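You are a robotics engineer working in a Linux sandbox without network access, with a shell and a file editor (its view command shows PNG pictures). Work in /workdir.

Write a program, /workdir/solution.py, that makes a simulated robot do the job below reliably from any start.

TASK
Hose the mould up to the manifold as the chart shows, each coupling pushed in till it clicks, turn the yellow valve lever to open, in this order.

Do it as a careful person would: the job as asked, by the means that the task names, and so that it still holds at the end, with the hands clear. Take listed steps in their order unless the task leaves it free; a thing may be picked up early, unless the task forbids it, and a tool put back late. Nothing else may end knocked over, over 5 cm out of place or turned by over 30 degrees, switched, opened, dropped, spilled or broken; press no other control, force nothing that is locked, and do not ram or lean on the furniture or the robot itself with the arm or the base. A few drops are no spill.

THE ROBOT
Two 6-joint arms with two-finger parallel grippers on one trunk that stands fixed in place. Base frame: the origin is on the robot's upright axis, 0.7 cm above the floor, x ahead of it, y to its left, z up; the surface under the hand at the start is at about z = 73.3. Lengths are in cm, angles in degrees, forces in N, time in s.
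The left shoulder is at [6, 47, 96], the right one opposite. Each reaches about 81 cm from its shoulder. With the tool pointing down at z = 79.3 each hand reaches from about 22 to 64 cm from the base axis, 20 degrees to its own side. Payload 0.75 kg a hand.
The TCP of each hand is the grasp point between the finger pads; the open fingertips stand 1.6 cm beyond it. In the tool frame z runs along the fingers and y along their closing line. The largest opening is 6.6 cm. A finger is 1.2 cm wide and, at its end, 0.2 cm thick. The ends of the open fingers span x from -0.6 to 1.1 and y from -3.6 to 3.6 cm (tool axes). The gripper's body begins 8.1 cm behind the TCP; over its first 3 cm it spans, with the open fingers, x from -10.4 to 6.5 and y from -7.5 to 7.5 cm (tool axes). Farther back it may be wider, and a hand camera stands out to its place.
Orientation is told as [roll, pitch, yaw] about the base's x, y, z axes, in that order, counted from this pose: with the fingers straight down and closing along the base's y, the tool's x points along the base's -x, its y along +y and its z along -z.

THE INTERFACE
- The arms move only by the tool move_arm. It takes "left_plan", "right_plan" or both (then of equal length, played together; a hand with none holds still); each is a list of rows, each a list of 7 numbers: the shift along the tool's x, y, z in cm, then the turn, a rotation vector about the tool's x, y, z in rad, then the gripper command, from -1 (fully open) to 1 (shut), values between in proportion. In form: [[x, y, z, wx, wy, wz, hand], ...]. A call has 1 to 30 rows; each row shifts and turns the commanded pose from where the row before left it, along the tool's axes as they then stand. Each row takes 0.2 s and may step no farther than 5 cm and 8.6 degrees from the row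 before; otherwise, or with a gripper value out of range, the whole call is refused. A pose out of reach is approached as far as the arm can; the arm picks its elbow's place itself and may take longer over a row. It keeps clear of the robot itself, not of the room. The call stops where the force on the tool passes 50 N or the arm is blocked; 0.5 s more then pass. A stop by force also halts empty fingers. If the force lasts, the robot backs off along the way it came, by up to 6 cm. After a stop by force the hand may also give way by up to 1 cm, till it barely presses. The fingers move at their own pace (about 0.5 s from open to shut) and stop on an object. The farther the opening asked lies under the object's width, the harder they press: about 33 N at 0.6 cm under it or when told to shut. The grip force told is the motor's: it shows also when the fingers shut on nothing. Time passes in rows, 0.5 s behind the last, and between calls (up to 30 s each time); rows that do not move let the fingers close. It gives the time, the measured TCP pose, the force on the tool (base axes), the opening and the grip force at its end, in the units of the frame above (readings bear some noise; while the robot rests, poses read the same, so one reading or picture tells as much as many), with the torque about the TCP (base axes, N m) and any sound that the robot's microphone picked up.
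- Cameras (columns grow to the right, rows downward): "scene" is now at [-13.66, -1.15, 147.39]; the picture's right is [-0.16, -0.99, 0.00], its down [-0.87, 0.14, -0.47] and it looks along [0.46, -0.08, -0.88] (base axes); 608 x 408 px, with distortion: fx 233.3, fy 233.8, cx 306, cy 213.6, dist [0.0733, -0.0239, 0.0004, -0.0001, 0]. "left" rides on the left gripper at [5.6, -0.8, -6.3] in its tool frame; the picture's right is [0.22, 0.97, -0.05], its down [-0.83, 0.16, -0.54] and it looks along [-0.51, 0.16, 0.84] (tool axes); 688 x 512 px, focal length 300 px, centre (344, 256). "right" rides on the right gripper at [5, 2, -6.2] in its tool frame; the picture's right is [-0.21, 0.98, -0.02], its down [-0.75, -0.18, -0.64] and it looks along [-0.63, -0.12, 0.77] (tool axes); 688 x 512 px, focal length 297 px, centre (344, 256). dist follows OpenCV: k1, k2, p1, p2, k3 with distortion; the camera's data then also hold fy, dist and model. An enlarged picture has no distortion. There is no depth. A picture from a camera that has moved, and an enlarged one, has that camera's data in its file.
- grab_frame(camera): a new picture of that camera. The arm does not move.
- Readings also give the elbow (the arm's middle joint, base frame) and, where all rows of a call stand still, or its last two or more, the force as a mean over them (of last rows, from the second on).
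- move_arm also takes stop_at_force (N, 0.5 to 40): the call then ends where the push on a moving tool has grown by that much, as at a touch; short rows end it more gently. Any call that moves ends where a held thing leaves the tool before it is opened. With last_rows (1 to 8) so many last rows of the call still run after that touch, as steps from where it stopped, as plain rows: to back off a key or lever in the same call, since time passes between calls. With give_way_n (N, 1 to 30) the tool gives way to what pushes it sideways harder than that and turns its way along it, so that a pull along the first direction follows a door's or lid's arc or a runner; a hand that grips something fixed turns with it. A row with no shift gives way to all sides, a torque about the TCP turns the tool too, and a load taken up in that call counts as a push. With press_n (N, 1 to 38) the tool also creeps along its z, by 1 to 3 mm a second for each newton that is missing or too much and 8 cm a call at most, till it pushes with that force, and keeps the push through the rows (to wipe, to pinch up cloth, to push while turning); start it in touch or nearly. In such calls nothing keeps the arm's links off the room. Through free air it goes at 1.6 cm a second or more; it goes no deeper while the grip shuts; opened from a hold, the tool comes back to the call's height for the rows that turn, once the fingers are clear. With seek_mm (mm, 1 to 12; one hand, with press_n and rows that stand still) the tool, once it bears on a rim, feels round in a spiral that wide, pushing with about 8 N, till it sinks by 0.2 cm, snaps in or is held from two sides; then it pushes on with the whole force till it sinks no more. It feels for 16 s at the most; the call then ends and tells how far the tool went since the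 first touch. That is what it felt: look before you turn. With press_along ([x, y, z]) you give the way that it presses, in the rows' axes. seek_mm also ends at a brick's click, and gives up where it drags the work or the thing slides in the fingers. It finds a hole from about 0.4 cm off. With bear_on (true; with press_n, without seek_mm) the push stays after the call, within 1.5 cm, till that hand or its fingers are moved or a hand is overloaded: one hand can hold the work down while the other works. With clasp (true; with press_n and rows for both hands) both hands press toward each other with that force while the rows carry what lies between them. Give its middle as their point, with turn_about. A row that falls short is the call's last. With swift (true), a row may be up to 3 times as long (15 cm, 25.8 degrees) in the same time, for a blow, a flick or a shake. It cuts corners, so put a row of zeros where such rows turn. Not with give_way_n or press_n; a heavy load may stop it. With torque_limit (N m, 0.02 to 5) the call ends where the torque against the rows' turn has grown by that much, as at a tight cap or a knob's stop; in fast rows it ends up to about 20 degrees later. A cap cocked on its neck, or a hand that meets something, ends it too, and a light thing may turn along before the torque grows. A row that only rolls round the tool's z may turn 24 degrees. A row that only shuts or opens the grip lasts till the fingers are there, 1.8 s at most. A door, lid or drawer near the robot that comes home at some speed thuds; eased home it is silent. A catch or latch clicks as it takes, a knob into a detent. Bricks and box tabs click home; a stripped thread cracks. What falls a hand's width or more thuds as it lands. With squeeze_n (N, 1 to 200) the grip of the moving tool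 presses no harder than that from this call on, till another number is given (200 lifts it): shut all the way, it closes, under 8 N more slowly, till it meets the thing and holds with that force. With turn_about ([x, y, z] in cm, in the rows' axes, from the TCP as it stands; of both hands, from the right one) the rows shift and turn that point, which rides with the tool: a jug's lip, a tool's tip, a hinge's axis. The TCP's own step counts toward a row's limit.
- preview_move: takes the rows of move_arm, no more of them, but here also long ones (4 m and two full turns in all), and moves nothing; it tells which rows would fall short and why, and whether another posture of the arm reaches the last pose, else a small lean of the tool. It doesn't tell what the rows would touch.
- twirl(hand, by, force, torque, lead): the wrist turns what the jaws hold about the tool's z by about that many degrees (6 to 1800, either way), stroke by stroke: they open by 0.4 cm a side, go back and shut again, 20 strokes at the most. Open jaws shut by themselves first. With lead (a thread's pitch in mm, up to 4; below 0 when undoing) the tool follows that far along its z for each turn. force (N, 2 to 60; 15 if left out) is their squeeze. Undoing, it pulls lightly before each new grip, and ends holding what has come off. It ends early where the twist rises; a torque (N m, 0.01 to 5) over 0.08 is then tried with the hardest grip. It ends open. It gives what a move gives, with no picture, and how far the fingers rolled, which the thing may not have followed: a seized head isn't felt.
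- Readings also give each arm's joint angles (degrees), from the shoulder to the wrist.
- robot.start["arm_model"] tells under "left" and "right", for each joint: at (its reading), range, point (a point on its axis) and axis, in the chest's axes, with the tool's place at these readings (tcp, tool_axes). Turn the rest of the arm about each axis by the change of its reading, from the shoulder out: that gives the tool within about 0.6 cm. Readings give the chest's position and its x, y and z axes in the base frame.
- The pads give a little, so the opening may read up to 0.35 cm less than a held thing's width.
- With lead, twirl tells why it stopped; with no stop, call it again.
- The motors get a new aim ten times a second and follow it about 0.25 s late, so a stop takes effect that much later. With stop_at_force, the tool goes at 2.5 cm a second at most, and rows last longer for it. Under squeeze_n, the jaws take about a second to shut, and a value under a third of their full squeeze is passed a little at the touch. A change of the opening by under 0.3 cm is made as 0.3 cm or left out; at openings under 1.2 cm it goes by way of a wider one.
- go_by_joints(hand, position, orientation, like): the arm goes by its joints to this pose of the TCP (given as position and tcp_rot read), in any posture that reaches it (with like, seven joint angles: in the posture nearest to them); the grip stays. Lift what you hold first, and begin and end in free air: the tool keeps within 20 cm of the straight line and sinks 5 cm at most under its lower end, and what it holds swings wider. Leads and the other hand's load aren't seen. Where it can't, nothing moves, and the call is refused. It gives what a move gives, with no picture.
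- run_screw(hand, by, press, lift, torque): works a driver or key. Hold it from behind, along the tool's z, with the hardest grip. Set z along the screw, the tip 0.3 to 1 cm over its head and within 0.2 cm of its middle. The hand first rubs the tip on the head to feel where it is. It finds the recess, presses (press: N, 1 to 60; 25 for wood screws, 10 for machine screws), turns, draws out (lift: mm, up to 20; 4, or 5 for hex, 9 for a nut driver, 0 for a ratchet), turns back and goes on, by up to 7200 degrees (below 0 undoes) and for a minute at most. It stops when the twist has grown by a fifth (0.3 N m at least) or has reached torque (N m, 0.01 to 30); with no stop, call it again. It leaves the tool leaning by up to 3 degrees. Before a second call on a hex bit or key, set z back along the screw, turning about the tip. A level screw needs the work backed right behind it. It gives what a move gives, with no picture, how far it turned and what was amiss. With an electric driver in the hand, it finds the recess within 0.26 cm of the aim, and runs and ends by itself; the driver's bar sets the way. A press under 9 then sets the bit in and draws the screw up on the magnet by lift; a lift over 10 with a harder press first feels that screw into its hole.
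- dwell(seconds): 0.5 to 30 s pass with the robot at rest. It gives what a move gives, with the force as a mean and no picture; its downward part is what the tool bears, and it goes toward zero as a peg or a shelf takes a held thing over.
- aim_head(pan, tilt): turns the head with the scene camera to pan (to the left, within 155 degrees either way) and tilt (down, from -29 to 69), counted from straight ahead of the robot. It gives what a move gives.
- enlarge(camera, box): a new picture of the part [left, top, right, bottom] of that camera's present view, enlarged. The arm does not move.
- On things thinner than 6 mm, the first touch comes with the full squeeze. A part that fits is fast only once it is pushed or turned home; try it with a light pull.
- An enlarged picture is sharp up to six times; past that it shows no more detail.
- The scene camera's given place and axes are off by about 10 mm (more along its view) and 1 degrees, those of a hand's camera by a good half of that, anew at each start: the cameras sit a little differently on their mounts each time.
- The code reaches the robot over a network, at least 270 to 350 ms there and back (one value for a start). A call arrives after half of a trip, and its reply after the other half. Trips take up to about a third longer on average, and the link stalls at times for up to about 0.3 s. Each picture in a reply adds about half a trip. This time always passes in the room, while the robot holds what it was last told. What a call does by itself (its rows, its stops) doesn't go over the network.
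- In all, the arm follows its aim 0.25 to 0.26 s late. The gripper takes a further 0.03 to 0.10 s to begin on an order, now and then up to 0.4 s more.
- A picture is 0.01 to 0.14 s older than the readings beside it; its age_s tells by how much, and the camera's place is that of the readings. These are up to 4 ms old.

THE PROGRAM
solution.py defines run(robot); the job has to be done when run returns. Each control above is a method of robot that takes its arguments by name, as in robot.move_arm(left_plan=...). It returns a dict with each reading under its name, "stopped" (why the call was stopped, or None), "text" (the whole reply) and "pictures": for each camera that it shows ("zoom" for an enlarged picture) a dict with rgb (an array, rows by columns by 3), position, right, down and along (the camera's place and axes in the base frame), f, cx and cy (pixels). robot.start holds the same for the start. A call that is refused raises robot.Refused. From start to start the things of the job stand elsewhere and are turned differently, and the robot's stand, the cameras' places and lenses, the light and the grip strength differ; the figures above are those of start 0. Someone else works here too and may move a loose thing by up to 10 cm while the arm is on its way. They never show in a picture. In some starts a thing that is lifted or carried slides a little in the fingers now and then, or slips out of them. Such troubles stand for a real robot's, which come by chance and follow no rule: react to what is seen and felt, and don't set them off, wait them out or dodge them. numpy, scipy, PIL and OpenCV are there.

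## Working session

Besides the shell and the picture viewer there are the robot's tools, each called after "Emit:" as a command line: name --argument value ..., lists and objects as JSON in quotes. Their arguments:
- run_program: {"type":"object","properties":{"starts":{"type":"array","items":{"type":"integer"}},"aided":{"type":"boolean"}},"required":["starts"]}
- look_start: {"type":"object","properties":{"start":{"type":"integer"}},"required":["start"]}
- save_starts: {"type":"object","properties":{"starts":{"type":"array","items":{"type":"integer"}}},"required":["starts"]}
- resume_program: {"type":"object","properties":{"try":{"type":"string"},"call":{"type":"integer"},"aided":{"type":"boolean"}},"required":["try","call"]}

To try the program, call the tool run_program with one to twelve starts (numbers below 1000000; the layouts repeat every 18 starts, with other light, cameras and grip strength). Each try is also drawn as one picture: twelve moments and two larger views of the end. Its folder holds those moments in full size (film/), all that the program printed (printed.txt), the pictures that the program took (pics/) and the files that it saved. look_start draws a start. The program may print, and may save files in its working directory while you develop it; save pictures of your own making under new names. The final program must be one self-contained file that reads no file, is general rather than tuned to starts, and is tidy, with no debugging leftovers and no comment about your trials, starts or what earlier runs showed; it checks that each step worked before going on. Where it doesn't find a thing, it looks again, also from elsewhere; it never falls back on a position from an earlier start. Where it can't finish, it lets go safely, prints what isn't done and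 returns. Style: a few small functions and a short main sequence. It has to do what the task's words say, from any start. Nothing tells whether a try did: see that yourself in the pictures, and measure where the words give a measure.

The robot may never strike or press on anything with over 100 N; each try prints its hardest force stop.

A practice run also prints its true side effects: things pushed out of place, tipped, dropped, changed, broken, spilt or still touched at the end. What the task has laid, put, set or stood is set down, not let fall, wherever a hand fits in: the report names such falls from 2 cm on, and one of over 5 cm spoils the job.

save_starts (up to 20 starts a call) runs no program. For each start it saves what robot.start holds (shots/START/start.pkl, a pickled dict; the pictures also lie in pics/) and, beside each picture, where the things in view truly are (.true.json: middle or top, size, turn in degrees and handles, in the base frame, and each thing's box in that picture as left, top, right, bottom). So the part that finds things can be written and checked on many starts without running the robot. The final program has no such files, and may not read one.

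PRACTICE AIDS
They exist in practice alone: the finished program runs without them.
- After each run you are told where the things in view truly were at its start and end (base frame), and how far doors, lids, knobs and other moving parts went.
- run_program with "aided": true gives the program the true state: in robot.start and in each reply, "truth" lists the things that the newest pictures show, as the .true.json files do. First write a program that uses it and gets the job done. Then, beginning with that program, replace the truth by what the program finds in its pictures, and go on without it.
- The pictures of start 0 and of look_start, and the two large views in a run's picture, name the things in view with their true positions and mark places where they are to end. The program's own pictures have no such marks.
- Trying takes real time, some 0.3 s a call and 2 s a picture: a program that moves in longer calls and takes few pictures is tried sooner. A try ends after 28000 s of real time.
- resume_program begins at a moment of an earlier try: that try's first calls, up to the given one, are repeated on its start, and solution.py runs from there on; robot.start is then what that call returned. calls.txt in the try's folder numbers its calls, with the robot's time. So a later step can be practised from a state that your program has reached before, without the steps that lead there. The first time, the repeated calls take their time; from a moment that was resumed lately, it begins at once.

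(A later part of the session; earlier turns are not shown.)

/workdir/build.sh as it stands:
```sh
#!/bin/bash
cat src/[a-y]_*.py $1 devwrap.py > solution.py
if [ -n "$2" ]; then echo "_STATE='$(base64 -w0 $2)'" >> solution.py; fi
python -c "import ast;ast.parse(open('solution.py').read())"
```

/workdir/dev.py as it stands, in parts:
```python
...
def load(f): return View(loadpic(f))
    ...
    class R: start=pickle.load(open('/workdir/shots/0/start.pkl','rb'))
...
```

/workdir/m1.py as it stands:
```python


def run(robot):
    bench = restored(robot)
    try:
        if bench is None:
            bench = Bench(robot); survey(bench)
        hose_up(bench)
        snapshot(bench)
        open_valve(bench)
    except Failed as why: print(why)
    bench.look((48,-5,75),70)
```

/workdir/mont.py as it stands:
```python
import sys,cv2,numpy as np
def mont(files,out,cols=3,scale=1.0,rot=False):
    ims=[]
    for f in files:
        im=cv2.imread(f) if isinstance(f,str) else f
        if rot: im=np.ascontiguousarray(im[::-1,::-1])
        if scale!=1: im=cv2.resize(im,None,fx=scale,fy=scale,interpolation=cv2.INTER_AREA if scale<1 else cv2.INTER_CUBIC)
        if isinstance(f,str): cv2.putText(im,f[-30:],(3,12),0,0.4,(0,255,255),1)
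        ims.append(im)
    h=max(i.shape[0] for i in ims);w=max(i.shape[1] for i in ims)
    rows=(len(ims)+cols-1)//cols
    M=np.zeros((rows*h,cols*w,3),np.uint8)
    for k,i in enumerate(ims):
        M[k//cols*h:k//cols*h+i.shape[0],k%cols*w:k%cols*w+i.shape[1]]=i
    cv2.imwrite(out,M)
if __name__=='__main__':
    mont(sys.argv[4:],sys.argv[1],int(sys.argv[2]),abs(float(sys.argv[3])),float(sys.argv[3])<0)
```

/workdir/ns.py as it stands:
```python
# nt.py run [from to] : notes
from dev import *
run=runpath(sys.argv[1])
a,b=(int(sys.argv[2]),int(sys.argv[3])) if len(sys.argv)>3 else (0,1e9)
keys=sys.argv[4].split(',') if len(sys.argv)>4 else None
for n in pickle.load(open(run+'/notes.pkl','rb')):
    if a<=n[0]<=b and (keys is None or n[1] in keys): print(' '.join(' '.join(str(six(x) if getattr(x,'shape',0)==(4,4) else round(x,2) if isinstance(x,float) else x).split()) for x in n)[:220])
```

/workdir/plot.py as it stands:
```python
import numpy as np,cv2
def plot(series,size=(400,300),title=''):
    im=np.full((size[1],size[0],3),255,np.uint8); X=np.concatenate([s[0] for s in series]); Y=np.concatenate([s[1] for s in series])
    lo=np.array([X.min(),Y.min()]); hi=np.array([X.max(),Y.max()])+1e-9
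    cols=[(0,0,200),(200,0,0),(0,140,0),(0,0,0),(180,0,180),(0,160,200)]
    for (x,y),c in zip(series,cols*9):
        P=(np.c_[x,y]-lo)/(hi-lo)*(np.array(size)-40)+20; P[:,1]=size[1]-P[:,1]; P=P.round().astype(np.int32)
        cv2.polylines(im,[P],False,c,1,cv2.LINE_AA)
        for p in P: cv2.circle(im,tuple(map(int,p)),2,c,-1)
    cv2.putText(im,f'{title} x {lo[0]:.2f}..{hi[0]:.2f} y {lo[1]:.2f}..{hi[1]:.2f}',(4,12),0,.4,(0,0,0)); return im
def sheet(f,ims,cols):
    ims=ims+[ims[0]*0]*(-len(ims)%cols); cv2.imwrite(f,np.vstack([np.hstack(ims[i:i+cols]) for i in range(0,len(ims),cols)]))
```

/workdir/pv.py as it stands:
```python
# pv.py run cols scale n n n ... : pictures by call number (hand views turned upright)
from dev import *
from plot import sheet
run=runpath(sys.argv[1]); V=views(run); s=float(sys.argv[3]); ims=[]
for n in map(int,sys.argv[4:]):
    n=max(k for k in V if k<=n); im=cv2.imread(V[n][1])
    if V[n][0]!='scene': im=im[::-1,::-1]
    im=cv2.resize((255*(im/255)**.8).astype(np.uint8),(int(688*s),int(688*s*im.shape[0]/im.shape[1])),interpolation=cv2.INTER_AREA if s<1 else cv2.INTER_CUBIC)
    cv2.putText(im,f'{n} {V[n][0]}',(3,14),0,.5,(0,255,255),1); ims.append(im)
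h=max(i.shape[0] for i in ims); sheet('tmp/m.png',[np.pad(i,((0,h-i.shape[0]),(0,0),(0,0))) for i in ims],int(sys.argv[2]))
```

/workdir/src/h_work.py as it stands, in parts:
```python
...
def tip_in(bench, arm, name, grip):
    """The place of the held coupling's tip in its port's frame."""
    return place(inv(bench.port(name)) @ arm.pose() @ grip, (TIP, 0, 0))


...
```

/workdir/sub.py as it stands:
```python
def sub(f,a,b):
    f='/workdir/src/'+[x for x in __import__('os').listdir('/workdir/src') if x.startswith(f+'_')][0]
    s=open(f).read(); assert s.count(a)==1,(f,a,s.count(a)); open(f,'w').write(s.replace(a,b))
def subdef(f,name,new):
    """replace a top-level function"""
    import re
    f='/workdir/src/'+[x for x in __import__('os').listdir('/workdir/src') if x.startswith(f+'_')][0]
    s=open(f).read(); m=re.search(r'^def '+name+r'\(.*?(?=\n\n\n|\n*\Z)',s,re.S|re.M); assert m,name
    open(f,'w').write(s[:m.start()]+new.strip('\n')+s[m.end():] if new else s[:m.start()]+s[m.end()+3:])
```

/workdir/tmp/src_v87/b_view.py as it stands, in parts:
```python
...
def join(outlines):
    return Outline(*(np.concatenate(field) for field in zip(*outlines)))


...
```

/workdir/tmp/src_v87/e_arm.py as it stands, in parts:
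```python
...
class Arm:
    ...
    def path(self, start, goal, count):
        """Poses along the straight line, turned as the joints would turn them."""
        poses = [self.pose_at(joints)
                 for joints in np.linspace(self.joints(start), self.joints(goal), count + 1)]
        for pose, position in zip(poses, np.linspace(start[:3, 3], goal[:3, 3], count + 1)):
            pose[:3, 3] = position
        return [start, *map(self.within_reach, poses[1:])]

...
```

Emit:
run_program --starts '[373,372,367,589,607,625,570,588,606,547,580,558]' --aided true

```text
start 373: the program ran to its end; ended at 951 s after 497 calls; force stops 0; side effects: none; picture: runs/095_start373/film.png
truly, at the start (base frame, cm): black hose middle [30.4, 10.5, 74.3]; black coupling middle [40.0, 17.4, 74.7], turned -77.0 degrees; black coupling middle [41.3, 7.5, 74.7], turned -79.0 degrees; red hose middle [25.6, -14.0, 74.3]; red coupling middle [37.5, -6.9, 74.7], turned -114.0 degrees; red coupling middle [35.8, -26.7, 74.7], turned -101.0 degrees; blue hose middle [25.1, -39.5, 74.3]; blue coupling middle [38.6, -36.4, 74.7], turned -102.0 degrees; blue coupling middle [32.4, -45.9, 74.7], turned -83.0 degrees; yellow valve lever middle [50.2, -0.1, 83.7], turned to 0.0 degrees (shut 0.0, open 90.0); steel mould middle [51.8, -23.7, 79.1], turned -63.0 degrees
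truly, at the end (base frame, cm): black hose middle [34.8, -32.3, 77.8]; black coupling middle [42.7, -25.2, 79.3], turned -66.0 degrees; black coupling middle [45.2, -30.2, 79.3], turned -63.0 degrees; red hose middle [40.6, -17.7, 80.2]; red coupling middle [45.9, 1.9, 79.4], turned -89.0 degrees; red coupling middle [47.7, -35.2, 79.4], turned -65.0 degrees; blue hose middle [33.6, -14.1, 80.5]; blue coupling middle [40.1, -20.1, 79.3], turned -66.0 degrees; blue coupling middle [45.8, -4.5, 79.3], turned -89.0 degrees; yellow valve lever middle [54.6, -4.6, 83.7], turned to 90.0 degrees (shut 0.0, open 90.0); red tape gun middle [39.5, 74.1, 76.7], turned 4.0 degrees
truly, parts that move: yellow valve lever turns from 0 (shut) to 90 (open) degrees: 0 at the start, 0 to 90 on the way, 90 at the end
Port 4: the right arm was stopped.

start 372: the program ran to its end; ended at 789 s after 417 calls; force stops 0; side effects: none; picture: runs/095_start372/film.png
truly, at the start (base frame, cm): black hose middle [41.9, 17.7, 75.4]; black coupling middle [50.4, 20.2, 75.8], turned -106.0 degrees; black coupling middle [53.4, 17.5, 75.8], turned -72.0 degrees; red hose middle [27.3, -9.8, 75.4]; red coupling middle [39.2, 2.9, 75.8], turned -82.0 degrees; red coupling middle [37.6, -22.5, 75.8], turned -97.0 degrees; blue hose middle [31.5, -22.9, 75.7]; blue coupling middle [41.5, -15.9, 75.8], turned -88.0 degrees; blue coupling middle [42.7, -26.5, 75.8], turned -73.0 degrees; yellow valve lever middle [54.0, 3.2, 84.8], turned to 0.0 degrees (shut 0.0, open 90.0); steel mould middle [56.9, -23.5, 80.2], turned -115.0 degrees
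truly, at the end (base frame, cm): black hose middle [39.5, -15.6, 78.5]; black coupling middle [50.1, -17.3, 80.4], turned -115.0 degrees; black coupling middle [47.7, -22.4, 80.4], turned -115.0 degrees; red hose middle [38.3, -9.0, 79.6]; red coupling middle [49.9, 5.6, 80.4], turned -96.0 degrees; red coupling middle [45.4, -27.5, 80.4], turned -115.0 degrees; blue hose middle [41.4, -5.8, 79.1]; blue coupling middle [52.4, -12.2, 80.4], turned -119.0 degrees; blue coupling middle [49.2, -0.8, 80.5], turned -96.0 degrees; yellow valve lever middle [57.9, -1.8, 84.8], turned to 90.0 degrees (shut 0.0, open 90.0)
truly, parts that move: yellow valve lever turns from 0 (shut) to 90 (open) degrees: 0 at the start, 0 to 90 on the way, 90 at the end
Port 4: the right arm was stopped.

start 367: the program ran to its end; ended at 698 s after 389 calls; force stops 0; side effects: none; picture: runs/095_start367/film.png
truly, at the start (base frame, cm): black hose middle [46.6, 13.5, 74.1]; black coupling middle [57.2, 16.6, 74.4], turned -103.0 degrees; black coupling middle [56.5, 7.3, 74.4], turned -97.0 degrees; red hose middle [27.1, -22.9, 74.0]; red coupling middle [32.0, -7.8, 74.4], turned -62.0 degrees; red coupling middle [42.3, -27.3, 74.4], turned -62.0 degrees; blue hose middle [25.0, -36.4, 74.2]; blue coupling middle [27.0, -23.3, 74.5], turned -43.0 degrees; blue coupling middle [39.2, -36.1, 74.4], turned -63.0 degrees; yellow valve lever middle [51.7, 0.0, 83.5], turned to 0.0 degrees (shut 0.0, open 90.0); steel mould middle [64.6, -20.8, 78.8], turned -52.0 degrees
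truly, at the end (base frame, cm): black hose middle [50.0, -32.7, 76.9]; black coupling middle [59.4, -28.5, 79.1], turned 130.0 degrees; black coupling middle [56.0, -24.0, 79.1], turned -47.0 degrees; red hose middle [50.1, -17.5, 79.7]; red coupling middle [47.4, 1.8, 79.2], turned -87.0 degrees; red coupling middle [62.8, -32.8, 79.1], turned -54.0 degrees; blue hose middle [40.7, -15.4, 77.4]; blue coupling middle [47.5, -4.6, 79.1], turned -87.0 degrees; blue coupling middle [52.5, -19.6, 79.1], turned -52.0 degrees; yellow valve lever middle [56.3, -4.3, 83.5], turned to 89.6 degrees (shut 0.0, open 90.0); red tape gun middle [37.7, 73.6, 76.4], turned 6.0 degrees
truly, parts that move: yellow valve lever turns from 0 (shut) to 90 (open) degrees: 0 at the start, 0 to 89.6 on the way, 89.6 at the end
Port 3: the right arm was stopped.

start 589: the program ran to its end; ended at 747 s after 406 calls; force stops 0; side effects: none; picture: runs/095_start589/film.png
truly, at the start (base frame, cm): black hose middle [30.4, 10.7, 74.3]; black coupling middle [40.0, 17.4, 74.7], turned -78.0 degrees; black coupling middle [41.3, 7.6, 74.7], turned -81.0 degrees; red hose middle [25.5, -14.3, 74.3]; red coupling middle [37.4, -7.0, 74.7], turned -113.0 degrees; red coupling middle [35.8, -26.7, 74.7], turned -99.0 degrees; blue hose middle [25.0, -39.6, 74.3]; blue coupling middle [38.6, -36.4, 74.7], turned -102.0 degrees; blue coupling middle [32.3, -45.8, 74.7], turned -80.0 degrees; yellow valve lever middle [50.2, -0.1, 83.7], turned to 0.0 degrees (shut 0.0, open 90.0); steel mould middle [51.8, -23.7, 79.1], turned -63.0 degrees
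truly, at the end (base frame, cm): black hose middle [34.8, -32.3, 77.7]; black coupling middle [42.7, -25.2, 79.3], turned -65.0 degrees; black coupling middle [45.2, -30.2, 79.3], turned -62.0 degrees; red hose middle [40.6, -17.7, 80.0]; red coupling middle [46.0, 1.9, 79.4], turned -89.0 degrees; red coupling middle [47.8, -35.2, 79.4], turned -64.0 degrees; blue hose middle [33.0, -13.3, 79.0]; blue coupling middle [40.2, -20.2, 79.3], turned 116.0 degrees; blue coupling middle [45.8, -4.5, 79.4], turned -90.0 degrees; yellow valve lever middle [54.6, -4.6, 83.7], turned to 90.0 degrees (shut 0.0, open 90.0); red tape gun middle [39.5, 74.1, 76.7], turned 4.0 degrees
truly, parts that move: yellow valve lever turns from 0 (shut) to 90 (open) degrees: 0 at the start, 0 to 90 on the way, 90 at the end

start 607: the program ran to its end; ended at 717 s after 380 calls; force stops 0; side effects: none; picture: runs/095_start607/film.png
truly, at the start (base frame, cm): black hose middle [30.4, 10.6, 74.3]; black coupling middle [40.0, 17.3, 74.7], turned -79.0 degrees; black coupling middle [41.3, 7.5, 74.7], turned -80.0 degrees; red hose middle [25.6, -14.3, 74.3]; red coupling middle [37.5, -6.9, 74.7], turned -113.0 degrees; red coupling middle [35.9, -26.6, 74.7], turned -98.0 degrees; blue hose middle [25.1, -39.6, 74.3]; blue coupling middle [38.5, -36.4, 74.7], turned -101.0 degrees; blue coupling middle [32.6, -46.0, 74.7], turned -85.0 degrees; yellow valve lever middle [50.2, -0.1, 83.7], turned to 0.0 degrees (shut 0.0, open 90.0); steel mould middle [51.8, -23.7, 79.1], turned -63.0 degrees
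truly, at the end (base frame, cm): black hose middle [34.8, -32.3, 77.8]; black coupling middle [42.6, -25.2, 79.3], turned -65.0 degrees; black coupling middle [45.2, -30.2, 79.3], turned -63.0 degrees; red hose middle [40.7, -17.7, 80.1]; red coupling middle [46.0, 1.9, 79.4], turned -89.0 degrees; red coupling middle [47.8, -35.2, 79.4], turned -63.0 degrees; blue hose middle [33.1, -13.4, 79.5]; blue coupling middle [40.2, -20.2, 79.4], turned 117.0 degrees; blue coupling middle [45.8, -4.5, 79.4], turned -90.0 degrees; yellow valve lever middle [54.6, -4.6, 83.7], turned to 90.0 degrees (shut 0.0, open 90.0); red tape gun middle [39.5, 74.1, 76.7], turned 4.0 degrees
truly, parts that move: yellow valve lever turns from 0 (shut) to 90 (open) degrees: 0 at the start, 0 to 90 on the way, 90 at the end

start 625: the program ran to its end; ended at 858 s after 444 calls; force stops 0; side effects: none; picture: runs/095_start625/film.png
truly, at the start (base frame, cm): black hose middle [30.4, 10.6, 74.3]; black coupling middle [40.0, 17.4, 74.7], turned -78.0 degrees; black coupling middle [41.3, 7.6, 74.7], turned -80.0 degrees; red hose middle [25.6, -14.0, 74.3]; red coupling middle [37.5, -6.9, 74.7], turned -114.0 degrees; red coupling middle [35.8, -26.7, 74.7], turned -100.0 degrees; blue hose middle [25.1, -39.6, 74.3]; blue coupling middle [38.6, -36.4, 74.7], turned -101.0 degrees; blue coupling middle [32.4, -45.8, 74.7], turned -81.0 degrees; yellow valve lever middle [50.2, -0.1, 83.7], turned to 0.0 degrees (shut 0.0, open 90.0); steel mould middle [51.8, -23.7, 79.1], turned -63.0 degrees
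truly, at the end (base frame, cm): black hose middle [34.8, -32.4, 77.8]; black coupling middle [42.7, -25.2, 79.4], turned -64.0 degrees; black coupling middle [45.2, -30.2, 79.3], turned -63.0 degrees; red hose middle [40.7, -17.7, 80.1]; red coupling middle [45.9, 1.9, 79.4], turned -89.0 degrees; red coupling middle [47.8, -35.2, 79.4], turned -63.0 degrees; blue hose middle [33.1, -13.4, 79.4]; blue coupling middle [40.2, -20.2, 79.4], turned 117.0 degrees; blue coupling middle [45.9, -4.5, 79.4], turned -91.0 degrees; yellow valve lever middle [54.6, -4.6, 83.7], turned to 90.0 degrees (shut 0.0, open 90.0); red tape gun middle [39.5, 74.1, 76.7], turned 4.0 degrees
truly, parts that move: yellow valve lever turns from 0 (shut) to 90 (open) degrees: 0 at the start, 0 to 90 on the way, 90 at the end

start 570: the program ran to its end; ended at 694 s after 371 calls; force stops 0; side effects: none; picture: runs/095_start570/film.png
truly, at the start (base frame, cm): black hose middle [42.0, 17.7, 75.4]; black coupling middle [50.6, 20.4, 75.8], turned -103.0 degrees; black coupling middle [53.5, 17.6, 75.8], turned -71.0 degrees; red hose middle [27.3, -9.8, 75.4]; red coupling middle [39.2, 2.9, 75.8], turned -82.0 degrees; red coupling middle [37.6, -22.5, 75.8], turned -97.0 degrees; blue hose middle [31.5, -22.9, 75.7]; blue coupling middle [41.5, -15.9, 75.8], turned -89.0 degrees; blue coupling middle [42.7, -26.5, 75.8], turned -73.0 degrees; yellow valve lever middle [54.0, 3.2, 84.8], turned to 0.0 degrees (shut 0.0, open 90.0); steel mould middle [56.9, -23.5, 80.2], turned -115.0 degrees
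truly, at the end (base frame, cm): black hose middle [39.5, -15.7, 78.9]; black coupling middle [50.1, -17.3, 80.5], turned -115.0 degrees; black coupling middle [47.7, -22.4, 80.5], turned -114.0 degrees; red hose middle [38.3, -8.9, 80.4]; red coupling middle [50.0, 5.6, 80.5], turned -96.0 degrees; red coupling middle [45.4, -27.5, 80.5], turned -115.0 degrees; blue hose middle [41.4, -5.4, 79.2]; blue coupling middle [52.3, -12.2, 80.4], turned -119.0 degrees; blue coupling middle [49.2, -0.8, 80.5], turned -95.0 degrees; yellow valve lever middle [57.9, -1.8, 84.8], turned to 90.0 degrees (shut 0.0, open 90.0)
truly, parts that move: yellow valve lever turns from 0 (shut) to 90 (open) degrees: 0 at the start, 0 to 90 on the way, 90 at the end

start 588: the program ran to its end; ended at 878 s after 485 calls; force stops 0; side effects: none; picture: runs/095_start588/film.png
truly, at the start (base frame, cm): black hose middle [41.9, 17.8, 75.4]; black coupling middle [50.3, 20.1, 75.8], turned -107.0 degrees; black coupling middle [53.4, 17.6, 75.8], turned -72.0 degrees; red hose middle [27.3, -9.8, 75.4]; red coupling middle [39.1, 3.0, 75.8], turned -81.0 degrees; red coupling middle [37.6, -22.5, 75.8], turned -97.0 degrees; blue hose middle [31.5, -22.9, 75.7]; blue coupling middle [41.5, -15.9, 75.8], turned -88.0 degrees; blue coupling middle [42.7, -26.4, 75.8], turned -73.0 degrees; yellow valve lever middle [54.0, 3.2, 84.8], turned to 0.0 degrees (shut 0.0, open 90.0); steel mould middle [56.9, -23.5, 80.2], turned -115.0 degrees
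truly, at the end (base frame, cm): black hose middle [39.5, -15.7, 78.8]; black coupling middle [50.1, -17.3, 80.4], turned -116.0 degrees; black coupling middle [47.7, -22.4, 80.4], turned -114.0 degrees; red hose middle [38.3, -8.8, 80.2]; red coupling middle [50.0, 5.6, 80.5], turned -95.0 degrees; red coupling middle [45.4, -27.4, 80.5], turned -116.0 degrees; blue hose middle [41.3, -5.7, 79.3]; blue coupling middle [52.4, -12.2, 80.4], turned -154.0 degrees; blue coupling middle [49.1, -0.8, 80.5], turned -96.0 degrees; yellow valve lever middle [57.9, -1.8, 84.8], turned to 90.0 degrees (shut 0.0, open 90.0)
truly, parts that move: yellow valve lever turns from 0 (shut) to 90 (open) degrees: 0 at the start, 0 to 90 on the way, 90 at the end
Port 4: the coupling does not go into port 4.

start 606: the program ran to its end; ended at 1036 s after 532 calls; force stops 0; side effects: none; picture: runs/095_start606/film.png
truly, at the start (base frame, cm): black hose middle [42.1, 17.7, 75.4]; black coupling middle [50.8, 20.6, 75.8], turned -102.0 degrees; black coupling middle [53.5, 17.4, 75.8], turned -72.0 degrees; red hose middle [27.3, -9.8, 75.4]; red coupling middle [39.3, 2.8, 75.8], turned -83.0 degrees; red coupling middle [37.5, -22.5, 75.8], turned -96.0 degrees; blue hose middle [31.7, -22.9, 75.7]; blue coupling middle [41.7, -15.9, 75.8], turned -87.0 degrees; blue coupling middle [42.9, -26.5, 75.8], turned -73.0 degrees; yellow valve lever middle [54.0, 3.2, 84.8], turned to 0.0 degrees (shut 0.0, open 90.0); steel mould middle [56.9, -23.5, 80.2], turned -115.0 degrees
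truly, at the end (base frame, cm): black hose middle [39.6, -15.8, 78.5]; black coupling middle [50.1, -17.3, 80.4], turned -115.0 degrees; black coupling middle [47.7, -22.4, 80.4], turned -114.0 degrees; red hose middle [38.7, -9.0, 79.3]; red coupling middle [50.0, 5.6, 80.4], turned -96.0 degrees; red coupling middle [45.4, -27.5, 80.5], turned -115.0 degrees; blue hose middle [41.2, -4.3, 80.8]; blue coupling middle [52.4, -12.3, 80.5], turned -114.0 degrees; blue coupling middle [49.0, -0.8, 80.4], turned -94.0 degrees; yellow valve lever middle [57.9, -1.8, 84.8], turned to 90.0 degrees (shut 0.0, open 90.0)
truly, parts that move: yellow valve lever turns from 0 (shut) to 90 (open) degrees: 0 at the start, 0 to 90 on the way, 90 at the end
Port 1: the right arm was stopped.
Port 1: the right arm was stopped.
Port 1: the left arm was stopped.
Port 1: the blue coupling is not where it was seen.

start 547: the program ran to its end; ended at 706 s after 392 calls; force stops 0; side effects: none; picture: runs/095_start547/film.png
truly, at the start (base frame, cm): black hose middle [46.6, 13.5, 74.1]; black coupling middle [57.2, 16.5, 74.4], turned -104.0 degrees; black coupling middle [56.6, 7.3, 74.4], turned -97.0 degrees; red hose middle [27.1, -22.9, 74.0]; red coupling middle [32.0, -7.8, 74.4], turned -62.0 degrees; red coupling middle [42.3, -27.3, 74.4], turned -62.0 degrees; blue hose middle [25.0, -36.4, 74.2]; blue coupling middle [27.0, -23.3, 74.5], turned -43.0 degrees; blue coupling middle [39.1, -36.0, 74.4], turned -60.0 degrees; yellow valve lever middle [51.7, 0.0, 83.5], turned to 0.0 degrees (shut 0.0, open 90.0)
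truly, at the end (base frame, cm): black hose middle [49.2, -32.1, 77.8]; black coupling middle [59.4, -28.4, 79.1], turned 128.0 degrees; black coupling middle [56.0, -24.0, 79.1], turned 128.0 degrees; red hose middle [50.2, -17.5, 79.7]; red coupling middle [47.3, 1.8, 79.2], turned -86.0 degrees; red coupling middle [62.9, -32.8, 79.2], turned -53.0 degrees; blue hose middle [40.7, -15.4, 77.3]; blue coupling middle [47.5, -4.6, 79.1], turned -87.0 degrees; blue coupling middle [52.5, -19.6, 79.1], turned -52.0 degrees; yellow valve lever middle [56.3, -4.3, 83.5], turned to 90.0 degrees (shut 0.0, open 90.0); red tape gun middle [37.7, 73.6, 76.4], turned 6.0 degrees
truly, parts that move: yellow valve lever turns from 0 (shut) to 90 (open) degrees: 0 at the start, 0 to 90 on the way, 90 at the end
Port 2: the black coupling is not where it was seen.

start 580: the program ran to its end; ended at 671 s after 353 calls; force stops 0; side effects: none; picture: runs/095_start580/film.png
truly, at the start (base frame, cm): black hose middle [31.3, 11.1, 74.6]; black coupling middle [42.6, 17.0, 74.9], turned -88.0 degrees; black coupling middle [40.1, 2.1, 74.9], turned -109.0 degrees; red hose middle [30.7, -18.4, 74.5]; red coupling middle [41.3, -5.1, 74.9], turned -72.0 degrees; red coupling middle [42.2, -25.7, 74.9], turned -67.0 degrees; blue hose middle [27.8, -25.3, 74.8]; blue coupling middle [40.3, -20.1, 74.9], turned -97.0 degrees; blue coupling middle [35.9, -35.5, 74.9], turned -109.0 degrees; yellow valve lever middle [52.6, 3.2, 84.0], turned to 0.0 degrees (shut 0.0, open 90.0); steel mould middle [56.8, -22.1, 79.3], turned -77.0 degrees
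truly, at the end (base frame, cm): black hose middle [38.4, -26.6, 77.7]; black coupling middle [47.6, -21.4, 79.6], turned -78.0 degrees; black coupling middle [48.9, -26.8, 79.6], turned -76.0 degrees; red hose middle [42.2, -14.6, 80.0]; red coupling middle [48.1, 4.7, 79.6], turned -83.0 degrees; red coupling middle [50.2, -32.3, 79.6], turned -77.0 degrees; blue hose middle [37.1, -10.1, 78.9]; blue coupling middle [46.3, -15.9, 79.6], turned 104.0 degrees; blue coupling middle [48.7, -1.6, 79.6], turned -84.0 degrees; yellow valve lever middle [57.4, -0.9, 84.0], turned to 90.0 degrees (shut 0.0, open 90.0); red tape gun middle [35.1, 76.1, 76.9], turned 9.0 degrees
truly, parts that move: yellow valve lever turns from 0 (shut) to 90 (open) degrees: 0 at the start, 0 to 90 on the way, 90 at the end

start 558: the program ran to its end; ended at 771 s after 407 calls; force stops 0; side effects: none; picture: runs/095_start558/film.png
truly, at the start (base frame, cm): black hose middle [27.0, 6.3, 73.8]; black coupling middle [27.6, 19.1, 74.2], turned -31.0 degrees; black coupling middle [40.2, 7.9, 74.2], turned -59.0 degrees; red hose middle [38.7, -10.9, 73.8]; red coupling middle [49.0, -1.0, 74.2], turned -100.0 degrees; red coupling middle [51.0, -21.8, 74.2], turned -91.0 degrees; blue hose middle [31.9, -35.3, 73.8]; blue coupling middle [41.1, -28.0, 74.2], turned -96.0 degrees; blue coupling middle [43.8, -43.8, 74.2], turned -102.0 degrees; yellow valve lever middle [54.1, 10.2, 83.3], turned to 0.0 degrees (shut 0.0, open 90.0); steel mould middle [63.0, -14.8, 78.6], turned -66.0 degrees
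truly, at the end (base frame, cm): black hose middle [45.7, -22.7, 77.0]; black coupling middle [53.8, -15.8, 78.9], turned -67.0 degrees; black coupling middle [56.1, -21.0, 78.8], turned -65.0 degrees; red hose middle [48.7, -8.6, 79.4]; red coupling middle [49.6, 11.6, 78.9], turned -82.0 degrees; red coupling middle [58.4, -26.0, 78.9], turned -67.0 degrees; blue hose middle [40.9, -4.8, 77.4]; blue coupling middle [51.5, -10.7, 78.8], turned 114.0 degrees; blue coupling middle [50.2, 5.3, 78.9], turned 96.0 degrees; yellow valve lever middle [59.0, 6.1, 83.3], turned to 90.0 degrees (shut 0.0, open 90.0)
truly, parts that move: yellow valve lever turns from 0 (shut) to 90 (open) degrees: 0 at the start, 0 to 90 on the way, 90 at the end
```

```bash
cd /workdir && cp -r src tmp/src_v88; python su.py 95.373 95.372 95.367 95.588 95.606 | sed 's/ op0\.[0-9]*//g'; cat > t95.py <<'E'
from dev import *
for run in sorted(glob.glob(f'/workdir/runs/{int(sys.argv[1]):03d}*')):
    N=pickle.load(open(run+'/notes.pkl','rb')); L={l[3]['n']:l for l in pickle.load(open(run+'/log.pkl','rb'))}
    for i,n in enumerate(N):
        if n[1]=='STOP':
            l=L[n[0]]; s=l[2].get('hand') or list(l[2])[0][:-5]; p=N[i-1]
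            print(run[-3:],n[0],p[0],p[1],*[np.round(x) for x in p[2:5]] if p[1]=='route' else '',str(n[2][0] or n[2][1])[11:75],np.round(l[3][s+'_position']),np.round(l[3][s+'_wrist_force']))
E
python t95.py 95
```

```text
095_start373 @41 shift black l t28 | @63 3 r1.0 t16 F28 | @101 2 r1.0 t16 F28 | @136 RET r0.8 t16 F20 | @169 FLO r0.4 t4 F20 | @208 TUG blue r t16 | @222 TUG blue l t22 | @239 shift blue l t28 | @259 1 r0.6 t4 F28 | @295 TUG red r t-2 | @309 TUG red l t28 | @323 TUG red l t28 | @337 TUG red l t28 | @354 4 r1.0 t10 STOP FAIL he right arm was stopped | @376 TUG red l t28 | @390 shift red r t4 | @410 4 r1.0 t16 F28 | @448 lever [90, -1]
095_start372 @47 shift black l t28 | @67 3 r1.0 t16 F20 | @100 shift black l t28 | @120 2 r1.0 t16 F20 | @153 RET l1.0 t16 F20 | @186 FLO r0.9 t22 F20 | @220 TUG blue l t22 | @234 1 r0.8 t10 dn3 [0. 0.2 0.5] F32 | @280 TUG red r t-2 op1.49 STOP FAIL he right arm was stopped | @297 TUG red r t10 | @314 4 r1.0 t16 F20 | @349 lever [89, 75, 0]
095_start367 @39 shift black l t28 | @61 3 r0.9 t16 STOP FAIL he right arm was stopped | @87 3 r0.1 t4 F20 | @122 2 r1.0 t16 F28 | @157 RET r0.7 t16 F24 | @194 shift red r t22 | @214 FLO r1.0 t16 F16 | @246 1 r1.0 t16 F20 | @279 4 r1.0 t16 F24 | @322 lever [88, 0]
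095_start588 @47 shift black l t28 | @69 3 r1.0 t16 F16 | @101 shift black l t28 | @121 2 r1.0 t16 F16 | @153 RET l1.0 t16 runs6/2 F20 | @194 FLO r0.8 t22 F24 | @228 TUG blue l t22 | @242 1 r1.0 t16 dn4 [-0. 0.1 0.4] h5 F24 | @288 TUG red r t4 | @305 4 r1.0 t16 runs27/13 FAIL does not go into port 4 | @398 4 r1.0 t16 h28 F20 | @438 lever [89, 0]
095_start606 @47 shift black l t28 | @67 3 r1.0 t16 F20 | @100 shift black l t28 | @120 2 r1.0 t16 F24 | @154 RET l1.0 t16 F20 | @187 FLO r1.0 t16 F20 | @220 TUG blue l t22 | @234 TUG blue r t16 STOP FAIL he right arm was stopped | @248 TUG blue r t28 STOP FAIL he right arm was stopped | @262 TUG blue l t22 | @276 TUG blue r t22 | @290 TUG blue l t22 STOP FAIL the left arm was stopped | @303 shift blue l t22 FAIL is not where it was seen | @321 TUG blue r t16 | @338 TUG red r t-2 | @352 4 r1.0 t16 F20 | @385 TUG blue l t22 | @402 shift blue l t4 | @422 1 r0.7 t22 F28 | @465 lever [89, 65, 0]
367 78 77 route [41. -8. 83.] [ 48. -19.  83.] [ 56. -30.  83.] row 30 (right hand): the arm was blocked; the commanded pose is  [ 52. -23.  81.] [-10.  -1.  -0.]
372 293 291 opening row 15 (right hand): the arm was blocked (hand on something outs [ 33. -13.  78.] [4. 1. 0.]
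373 368 367 route [ 27. -10.  86.] [ 35. -23.  93.] [ 43. -37.  86.] row 25 (right hand): the arm was blocked; the commanded pose is  [ 41. -31.  84.] [ 1.  0. -8.]
606 244 242 opening row 9 (right hand): the force on the tool changed by as much as  [37. -2. 78.] [-4. -7.  2.]
606 258 256 opening row 8 (right hand): the force on the tool changed by as much as  [37. -0. 79.] [-6. -7.  2.]
606 300 297 SHIFT row 8 (left hand): the force on the tool changed by as much as w [40. 11. 77.] [ 0. -2.  6.]
```

```bash
cd /workdir && python ns.py 95.588 305 350 run,nudge,sight,opening | cut -c1-130; python ns.py 95.588 412 425 run,nudge,sight,opening | cut -c1-130; rm -f tmp/m.png; python pv.py 95.588 3 0.62 308 330 420; cp tmp/m.png tmp/m1.png; python pv.py 95.373 3 0.62 357 379 413; python - <<'E'
import cv2,numpy as np
cv2.imwrite('/workdir/tmp/m.png',np.vstack([cv2.imread('/workdir/tmp/m1.png'),cv2.imread('/workdir/tmp/m.png')]))
E
```

```text
318 opening 1.66
320 sight [-0.39 -0.03 -0.83 -0.12 15.03 -0.43] [ 49.99 -20.35 80.56 -0.3 -0.38 -25.16] 85
322 run -1 [-1.59 -0.16 -0.49 -0.27 0.37 0.04] [-7.4, -4.1, 2.3]
323 sight [-0.39 -0.03 -0.83 -0.15 14.92 -0.59] [ 50.02 -20.3 80.55 -0.3 -0.41 -25.19] 36
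325 run -0.6 [-0.72 0.05 0.07 -0.06 0.08 -0.02] [-7.5, -3.4, 1.7]
326 sight [-0.39 -0.04 -0.84 -0.21 14.74 -0.81] [ 50.02 -20.32 80.52 -0.23 -0.38 -25.13] 43
328 run 0.73 [ 0.13 0.41 -0.06 -0.01 0.33 0.64] [-10.5, -1.3, 0.9]
328 nudge 0.13 0.41 -0.06
330 run -0.6 [-0.49 -0.18 -0.04 -0.12 -0.15 0. ] [-8.1, -4.1, 1.2]
331 sight [-0.39 -0.03 -0.83 -0.19 14.89 -0.75] [ 50.03 -20.31 80.53 -0.17 -0.41 -25.14] 36
333 run 0.73 [0.09 0.45 0.02 0.03 0.34 0.43] [-10.8, -2.8, 2.2]
333 nudge 0.09 0.31 0.04
335 run -0.6 [-0.72 0.12 0.11 -0.08 0.05 0.3 ] [-8.6, -3.6, 0.8]
336 sight [-0.39 -0.04 -0.83 -0.28 14.7 -1.08] [ 50.01 -20.33 80.54 -0.17 -0.34 -25.03] 49
338 run 0.74 [ 0.1 0.28 -0. -0.45 0.34 0.67] [-11.9, -2.7, 2.9]
339 nudge 0.11 0.16 -0.02
341 run -0.6 [-0.53 -0.05 0.06 -0.07 -0.04 0.17] [-7.5, -3.8, 1.6]
342 sight [-0.39 -0.04 -0.84 -0.23 14.28 -0.92] [ 50.01 -20.31 80.55 -0.14 -0.35 -25.01] 41
344 run 0.74 [ 0.09 0.32 -0. -0.39 0.24 0.44] [-11.5, -2.2, 1.3]
344 nudge 0.09 0.25 0.0
346 run -0.6 [-0.73 0.13 0.06 0.09 -0.04 0.05] [-8.8, -3.4, 0.8]
347 sight [-0.39 -0.04 -0.84 -0.26 14.19 -1.04] [ 50.02 -20.3 80.55 -0.12 -0.37 -24.99] 48
349 run 0.74 [ 0.1 0.31 -0.14 -0.32 0.47 0.43] [-12.0, -2.9, 3.2]
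350 nudge 0.1 0.22 -0.17
413 sight [-0.53 -0.03 -0.77 -0.24 14.82 -0.89] [ 49.92 -20.29 80.63 0.04 -0.45 -24.81] 86
415 run -1 [-1.4 -0.3 -0.5 -0.5 0.2 0.07] [-7.4, -4.7, 1.4]
416 sight [-0.53 -0.03 -0.78 -0.16 14.6 -0.63] [ 50.01 -20.33 80.54 -0.02 -0.49 -24.78] 28
418 run -0.6 [-0.59 0.08 0.01 0.06 0.02 0.22] [-8.0, -5.4, 1.6]
419 sight [-0.53 -0.03 -0.77 -0.27 14.65 -1.07] [ 50. -20.33 80.54 -0.02 -0.47 -24.74] 49
421 run 0.75 [ 0.05 0.37 -0.1 -0.11 0.33 0.41] [-10.9, -4.3, 2.0]
421 nudge 0.05 0.37 -0.1
423 run -0.6 [-0.61 0.06 0.02 -0.23 0.25 -0.21] [-7.4, -4.7, 1.0]
424 sight [-0.54 -0.03 -0.77 -0.28 14.58 -1.11] [ 49.99 -20.32 80.55 -0.02 -0.5 -24.7 ] 51
```

View /workdir/tmp/m.png

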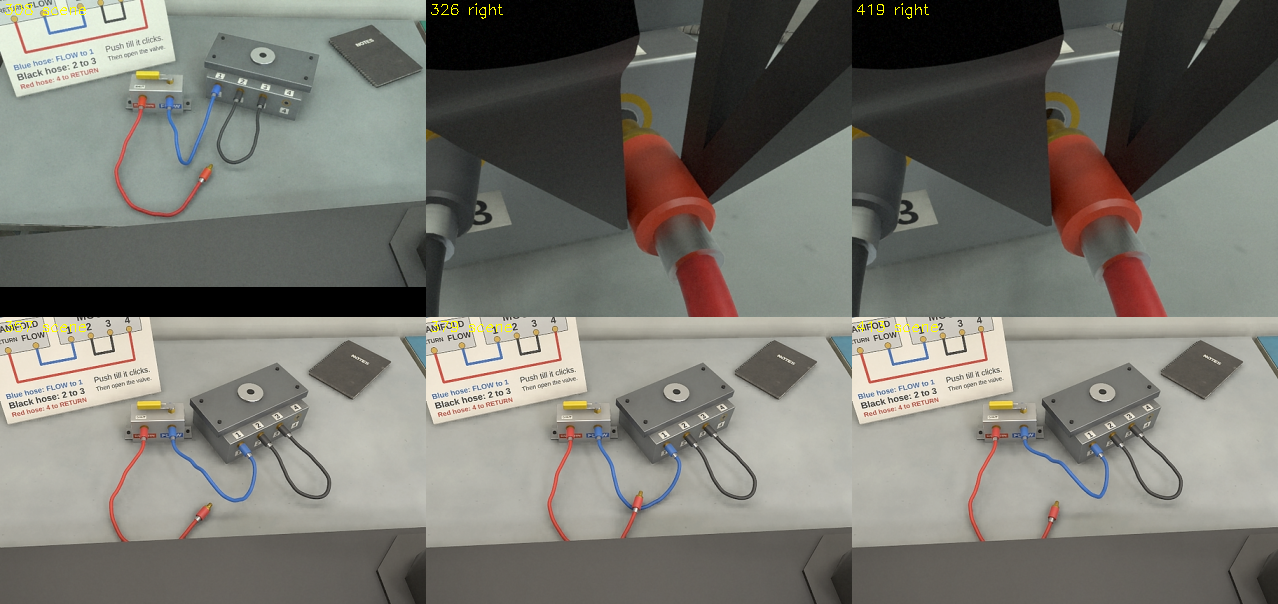

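```bash
cd /workdir && cat > t96.py <<'E'
from dev import *
import collections
C=collections.Counter(); 
for run in sorted(glob.glob('/workdir/runs/0[789]*')):
    if not os.path.exists(run+'/notes.pkl') or int(run.split('/')[-1][:3])<77: continue
    N=pickle.load(open(run+'/notes.pkl','rb')); S=[i for i,n in enumerate(N) if n[1]=='SNAP']
    for a,b in zip(S,S[1:]+[len(N)]):
        G=N[a:b]; R=[n for n in G if n[1]=='run']; k=sum(n[2]>0 for n in R)
        if not k: continue
        ok=any(n[1]=='push' for n in G); C[k if ok else -k]+=1
        if k>=4:
            P=[n for n in G if n[1]=='PLAN'][0]
            print(run[14:],P[0],P[3],P[4][0],ok,' '.join(f"({100*p[3][1,3]:.0f},{100*p[3][2,3]:.0f})>{100*q[3][0,3]:.0f}({100*q[3][1,3]:.0f},{100*q[3][2,3]:.0f})" for p,q in zip(R,R[1:]) if q[2]>0))
print(sorted(C.items()))
E
python t96.py
```

```text
082_start409 69 3 r True (3,-0)>-44(3,-66) (2,-9)>-47(14,-71) (-4,-11)>-47(-0,-76) (0,-12)>-2(10,-19) (7,-16)>39(5,-16) (14,-13)>42(4,-14)
082_start409 140 3 r False (-5,-10)>-64(16,-82) (-11,-11)>-2(21,-26) (5,10)>-41(10,-58) (20,-2)>4(14,-17)
082_start409 217 3 r True (2,-1)>-53(14,-89) (7,-13)>-59(10,-107) (4,-0)>5(22,-43) (1,-4)>45(14,-38)
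082_start409 277 3 r True (-2,-3)>-51(22,-70) (-5,-0)>16(22,-31) (-2,-7)>-57(19,-86) (7,1)>1(17,-32) (2,-3)>65(7,-16)
091_start552 236 1 r False (-17,3)>4(20,-13) (-7,-12)>-4(31,-17) (-12,-5)>-2(31,-17) (-13,-6)>-3(27,-21) (-11,-3)>-4(28,-15) (-10,1)>-1(29,-3) (-14,4)>-1(30,-10)
095_start588 309 4 r False (5,7)>13(41,-6) (-18,-4)>9(45,2) (12,11)>10(28,-0) (-5,6)>9(32,-0) (13,6)>10(31,-14) (-10,-2)>9(43,-3) (12,5)>10(41,-8) (12,-3)>10(50,-12) (10,-2)>6(47,-7) (-8,-9)>7(51,-9) (4,-1)>8(45,-11) (-6,-10)>11(54,2) (19,11)>7(53,-4)
[(np.int64(-13), 1), (np.int64(-7), 1), (np.int64(-4), 1), (np.int64(1), 382), (np.int64(2), 35), (np.int64(3), 2), (np.int64(4), 1), (np.int64(5), 1), (np.int64(6), 1)]
```

```bash
cd /workdir && cat > tmp/ed.py <<'E'
from sub import sub
sub('h','''            drift = np.clip(tip_in(bench, arm, name, grip) * (0, 0.4, 0.3), -0.14, 0.14)
''','''            miss = tip_in(bench, arm, name, grip)
            drift = 0.7 * drift + np.clip(miss * (0, 0.4, 0.3), -0.14, 0.14)
''')
E
PYTHONPATH=. python tmp/ed.py && ./build.sh m1.py runs/095_start588/state305.pkl
```

```text
(no output)
```

Emit:
resume_program --try "095_start588" --call 305 --aided true

```text
start 588: the program ran to its end; ended at 703 s after 83 calls; force stops 0; side effects: none; picture: runs/096_start588/film.png
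truly, at the start (base frame, cm): black hose middle [41.9, 17.8, 75.4]; black coupling middle [50.3, 20.1, 75.8], turned -107.0 degrees; black coupling middle [53.4, 17.6, 75.8], turned -72.0 degrees; red hose middle [27.3, -9.8, 75.4]; red coupling middle [39.1, 3.0, 75.8], turned -81.0 degrees; red coupling middle [37.6, -22.5, 75.8], turned -97.0 degrees; blue hose middle [31.5, -22.9, 75.7]; blue coupling middle [41.5, -15.9, 75.8], turned -88.0 degrees; blue coupling middle [42.7, -26.4, 75.8], turned -73.0 degrees; yellow valve lever middle [54.0, 3.2, 84.8], turned to 0.0 degrees (shut 0.0, open 90.0); steel mould middle [56.9, -23.5, 80.2], turned -115.0 degrees
truly, at the end (base frame, cm): black hose middle [39.5, -15.8, 78.9]; black coupling middle [50.1, -17.3, 80.4], turned -116.0 degrees; black coupling middle [47.7, -22.4, 80.5], turned -114.0 degrees; red hose middle [38.3, -8.8, 80.4]; red coupling middle [50.0, 5.6, 80.5], turned -96.0 degrees; red coupling middle [45.3, -27.4, 80.5], turned -116.0 degrees; blue hose middle [41.3, -5.7, 79.2]; blue coupling middle [52.4, -12.2, 80.4], turned -151.0 degrees; blue coupling middle [49.1, -0.8, 80.5], turned -96.0 degrees; yellow valve lever middle [57.9, -1.8, 84.8], turned to 90.0 degrees (shut 0.0, open 90.0)
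truly, parts that move: yellow valve lever turns from 0 (shut) to 90 (open) degrees: 0 at the start, 0 to 90 on the way, 90 at the end
```

```bash
cd /workdir && python su.py 96; python ns.py 96 305 380 run,nudge | cut -c1-60; ./build.sh m1.py runs/091_start552/state232.pkl
```

```text
096_start588 @305 4 r1.0 t16 F16 | @339 lever [89, 0]
322 run -1 [-1.6 -0.15 -0.47 -0.37 0.35 -0.04] [-6.9, -4.0, 
325 run -0.6 [-0.51 -0.12 -0.01 -0.11 -0.01 0.05] [-7.2, -4.
328 run 0.73 [ 0.48 -0.06 -0.11 -0.18 0.24 0.26] [-10.5, -4.
329 nudge 0.57 -0.05 -0.1
```

Emit:
resume_program --try "091_start552" --call 232 --aided true

```text
start 552: the program ran to its end; ended at 1158 s after 361 calls; force stops 4, the hardest at 59 N; side effects: none; picture: runs/097_start552/film.png
truly, at the start (base frame, cm): black hose middle [42.1, 17.7, 75.4]; black coupling middle [50.8, 20.6, 75.8], turned -102.0 degrees; black coupling middle [53.5, 17.4, 75.8], turned -72.0 degrees; red hose middle [27.3, -9.8, 75.4]; red coupling middle [39.2, 2.9, 75.8], turned -82.0 degrees; red coupling middle [37.5, -22.5, 75.8], turned -96.0 degrees; blue hose middle [31.6, -22.9, 75.7]; blue coupling middle [41.6, -15.9, 75.8], turned -88.0 degrees; blue coupling middle [42.8, -26.4, 75.8], turned -74.0 degrees; yellow valve lever middle [54.0, 3.2, 84.8], turned to 0.0 degrees (shut 0.0, open 90.0); steel mould middle [56.9, -23.5, 80.2], turned -115.0 degrees
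truly, at the end (base frame, cm): black hose middle [39.6, -15.8, 78.4]; black coupling middle [50.1, -17.3, 80.4], turned -116.0 degrees; black coupling middle [47.7, -22.4, 80.4], turned -114.0 degrees; red hose middle [38.7, -9.0, 79.1]; red coupling middle [49.8, 5.6, 80.5], turned -96.0 degrees; red coupling middle [45.4, -27.5, 80.5], turned -115.0 degrees; blue hose middle [42.0, -3.2, 79.3]; blue coupling middle [52.4, -12.2, 80.5], turned -114.0 degrees; blue coupling middle [49.1, -0.8, 80.4], turned -95.0 degrees; yellow valve lever middle [57.9, -1.8, 84.8], turned to 90.0 degrees (shut 0.0, open 90.0)
truly, parts that move: yellow valve lever turns from 0 (shut) to 90 (open) degrees: 0 at the start, 0 to 90 on the way, 90 at the end
Port 1: the blue coupling was not gripped.
Port 1: the blue coupling is not where it was seen.
Port 1: the right arm was stopped.
Port 1: the left arm was stopped.
Port 1: the left arm was stopped.
```

```bash
cd /workdir && python su.py 97; python ns.py 97 270 320 run,nudge | cut -c1-60
```

```text
097_start552 @232 1 r0.7 t10 dn5 [0.3 0.9 0.4] op3.41 FAIL coupling was not gripped | @257 shift blue l t28 FAIL is not where it was seen | @270 TUG blue r t22 op0.0 | @284 TUG blue r t22 op0.56 STOP | @301 TUG blue r t16 op0.38 STOP FAIL he right arm was stopped | @315 TUG blue l t22 op0.32 | @329 TUG blue r t22 op0.44 STOP | @343 TUG blue r t10 op0.43 | @360 TUG red r t-2 op0.59 | @374 4 r1.0 t16 F20 | @407 shift blue l t28 STOP FAIL the left arm was stopped | @425 TUG blue l t22 op0.62 | @442 shift blue l t22 STOP STOP STOP FAIL the left arm was stopped | @466 TUG blue l t22 op0.62 | @480 shift blue l t22 | @500 1 r0.3 t22 F20 | @536 lever [89, 0]
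```

```bash
cd /workdir && python t95.py 97; rm -f tmp/m.png; python pv.py 91.552 3 0.62 189 221 235; cp tmp/m.png tmp/m1.png; python pv.py 97 3 0.62 261 288 333 411 429 446; python - <<'E'
import cv2,numpy as np
cv2.imwrite('/workdir/tmp/m.png',np.vstack([cv2.imread('/workdir/tmp/m1.png'),cv2.imread('/workdir/tmp/m.png')]))
E
```

```text
552 298 295 opening 1: the arm can't take that pose from this posture; short by 0.0  [35. -6. 79.] [4. 4. 0.]
552 311 309 opening row 11 (right hand): the force on the tool changed by as much as [34. -3. 79.] [-3. -7.  3.]
552 340 337 opening 1: the arm can't take that pose from this posture; short by 0.0  [35. -7. 78.] [-2. -1.  0.]
552 421 420 route [49.  5. 90.] [51.  9. 90.] [34.  7. 90.] row 7 (left hand): the force on the tool passed its limit at 50  [47.  7. 80.] [ 2. -4.  1.]
552 456 455 route [47.  7. 84.] [41.  8. 84.] [35.  9. 84.] row 6 (left hand): the force on the tool passed its limit at 50  [46.  9. 78.] [ 5. -3. -7.]
552 459 456 FAILED row 4 (left hand): the force on the tool passed its limit at 59  [46.  9. 81.] [ 8. -9. -9.]
552 462 459 STOP row 4 (left hand): the force on the tool passed its limit at 57  [46.  9. 83.] [ 4. -4. -8.]
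```

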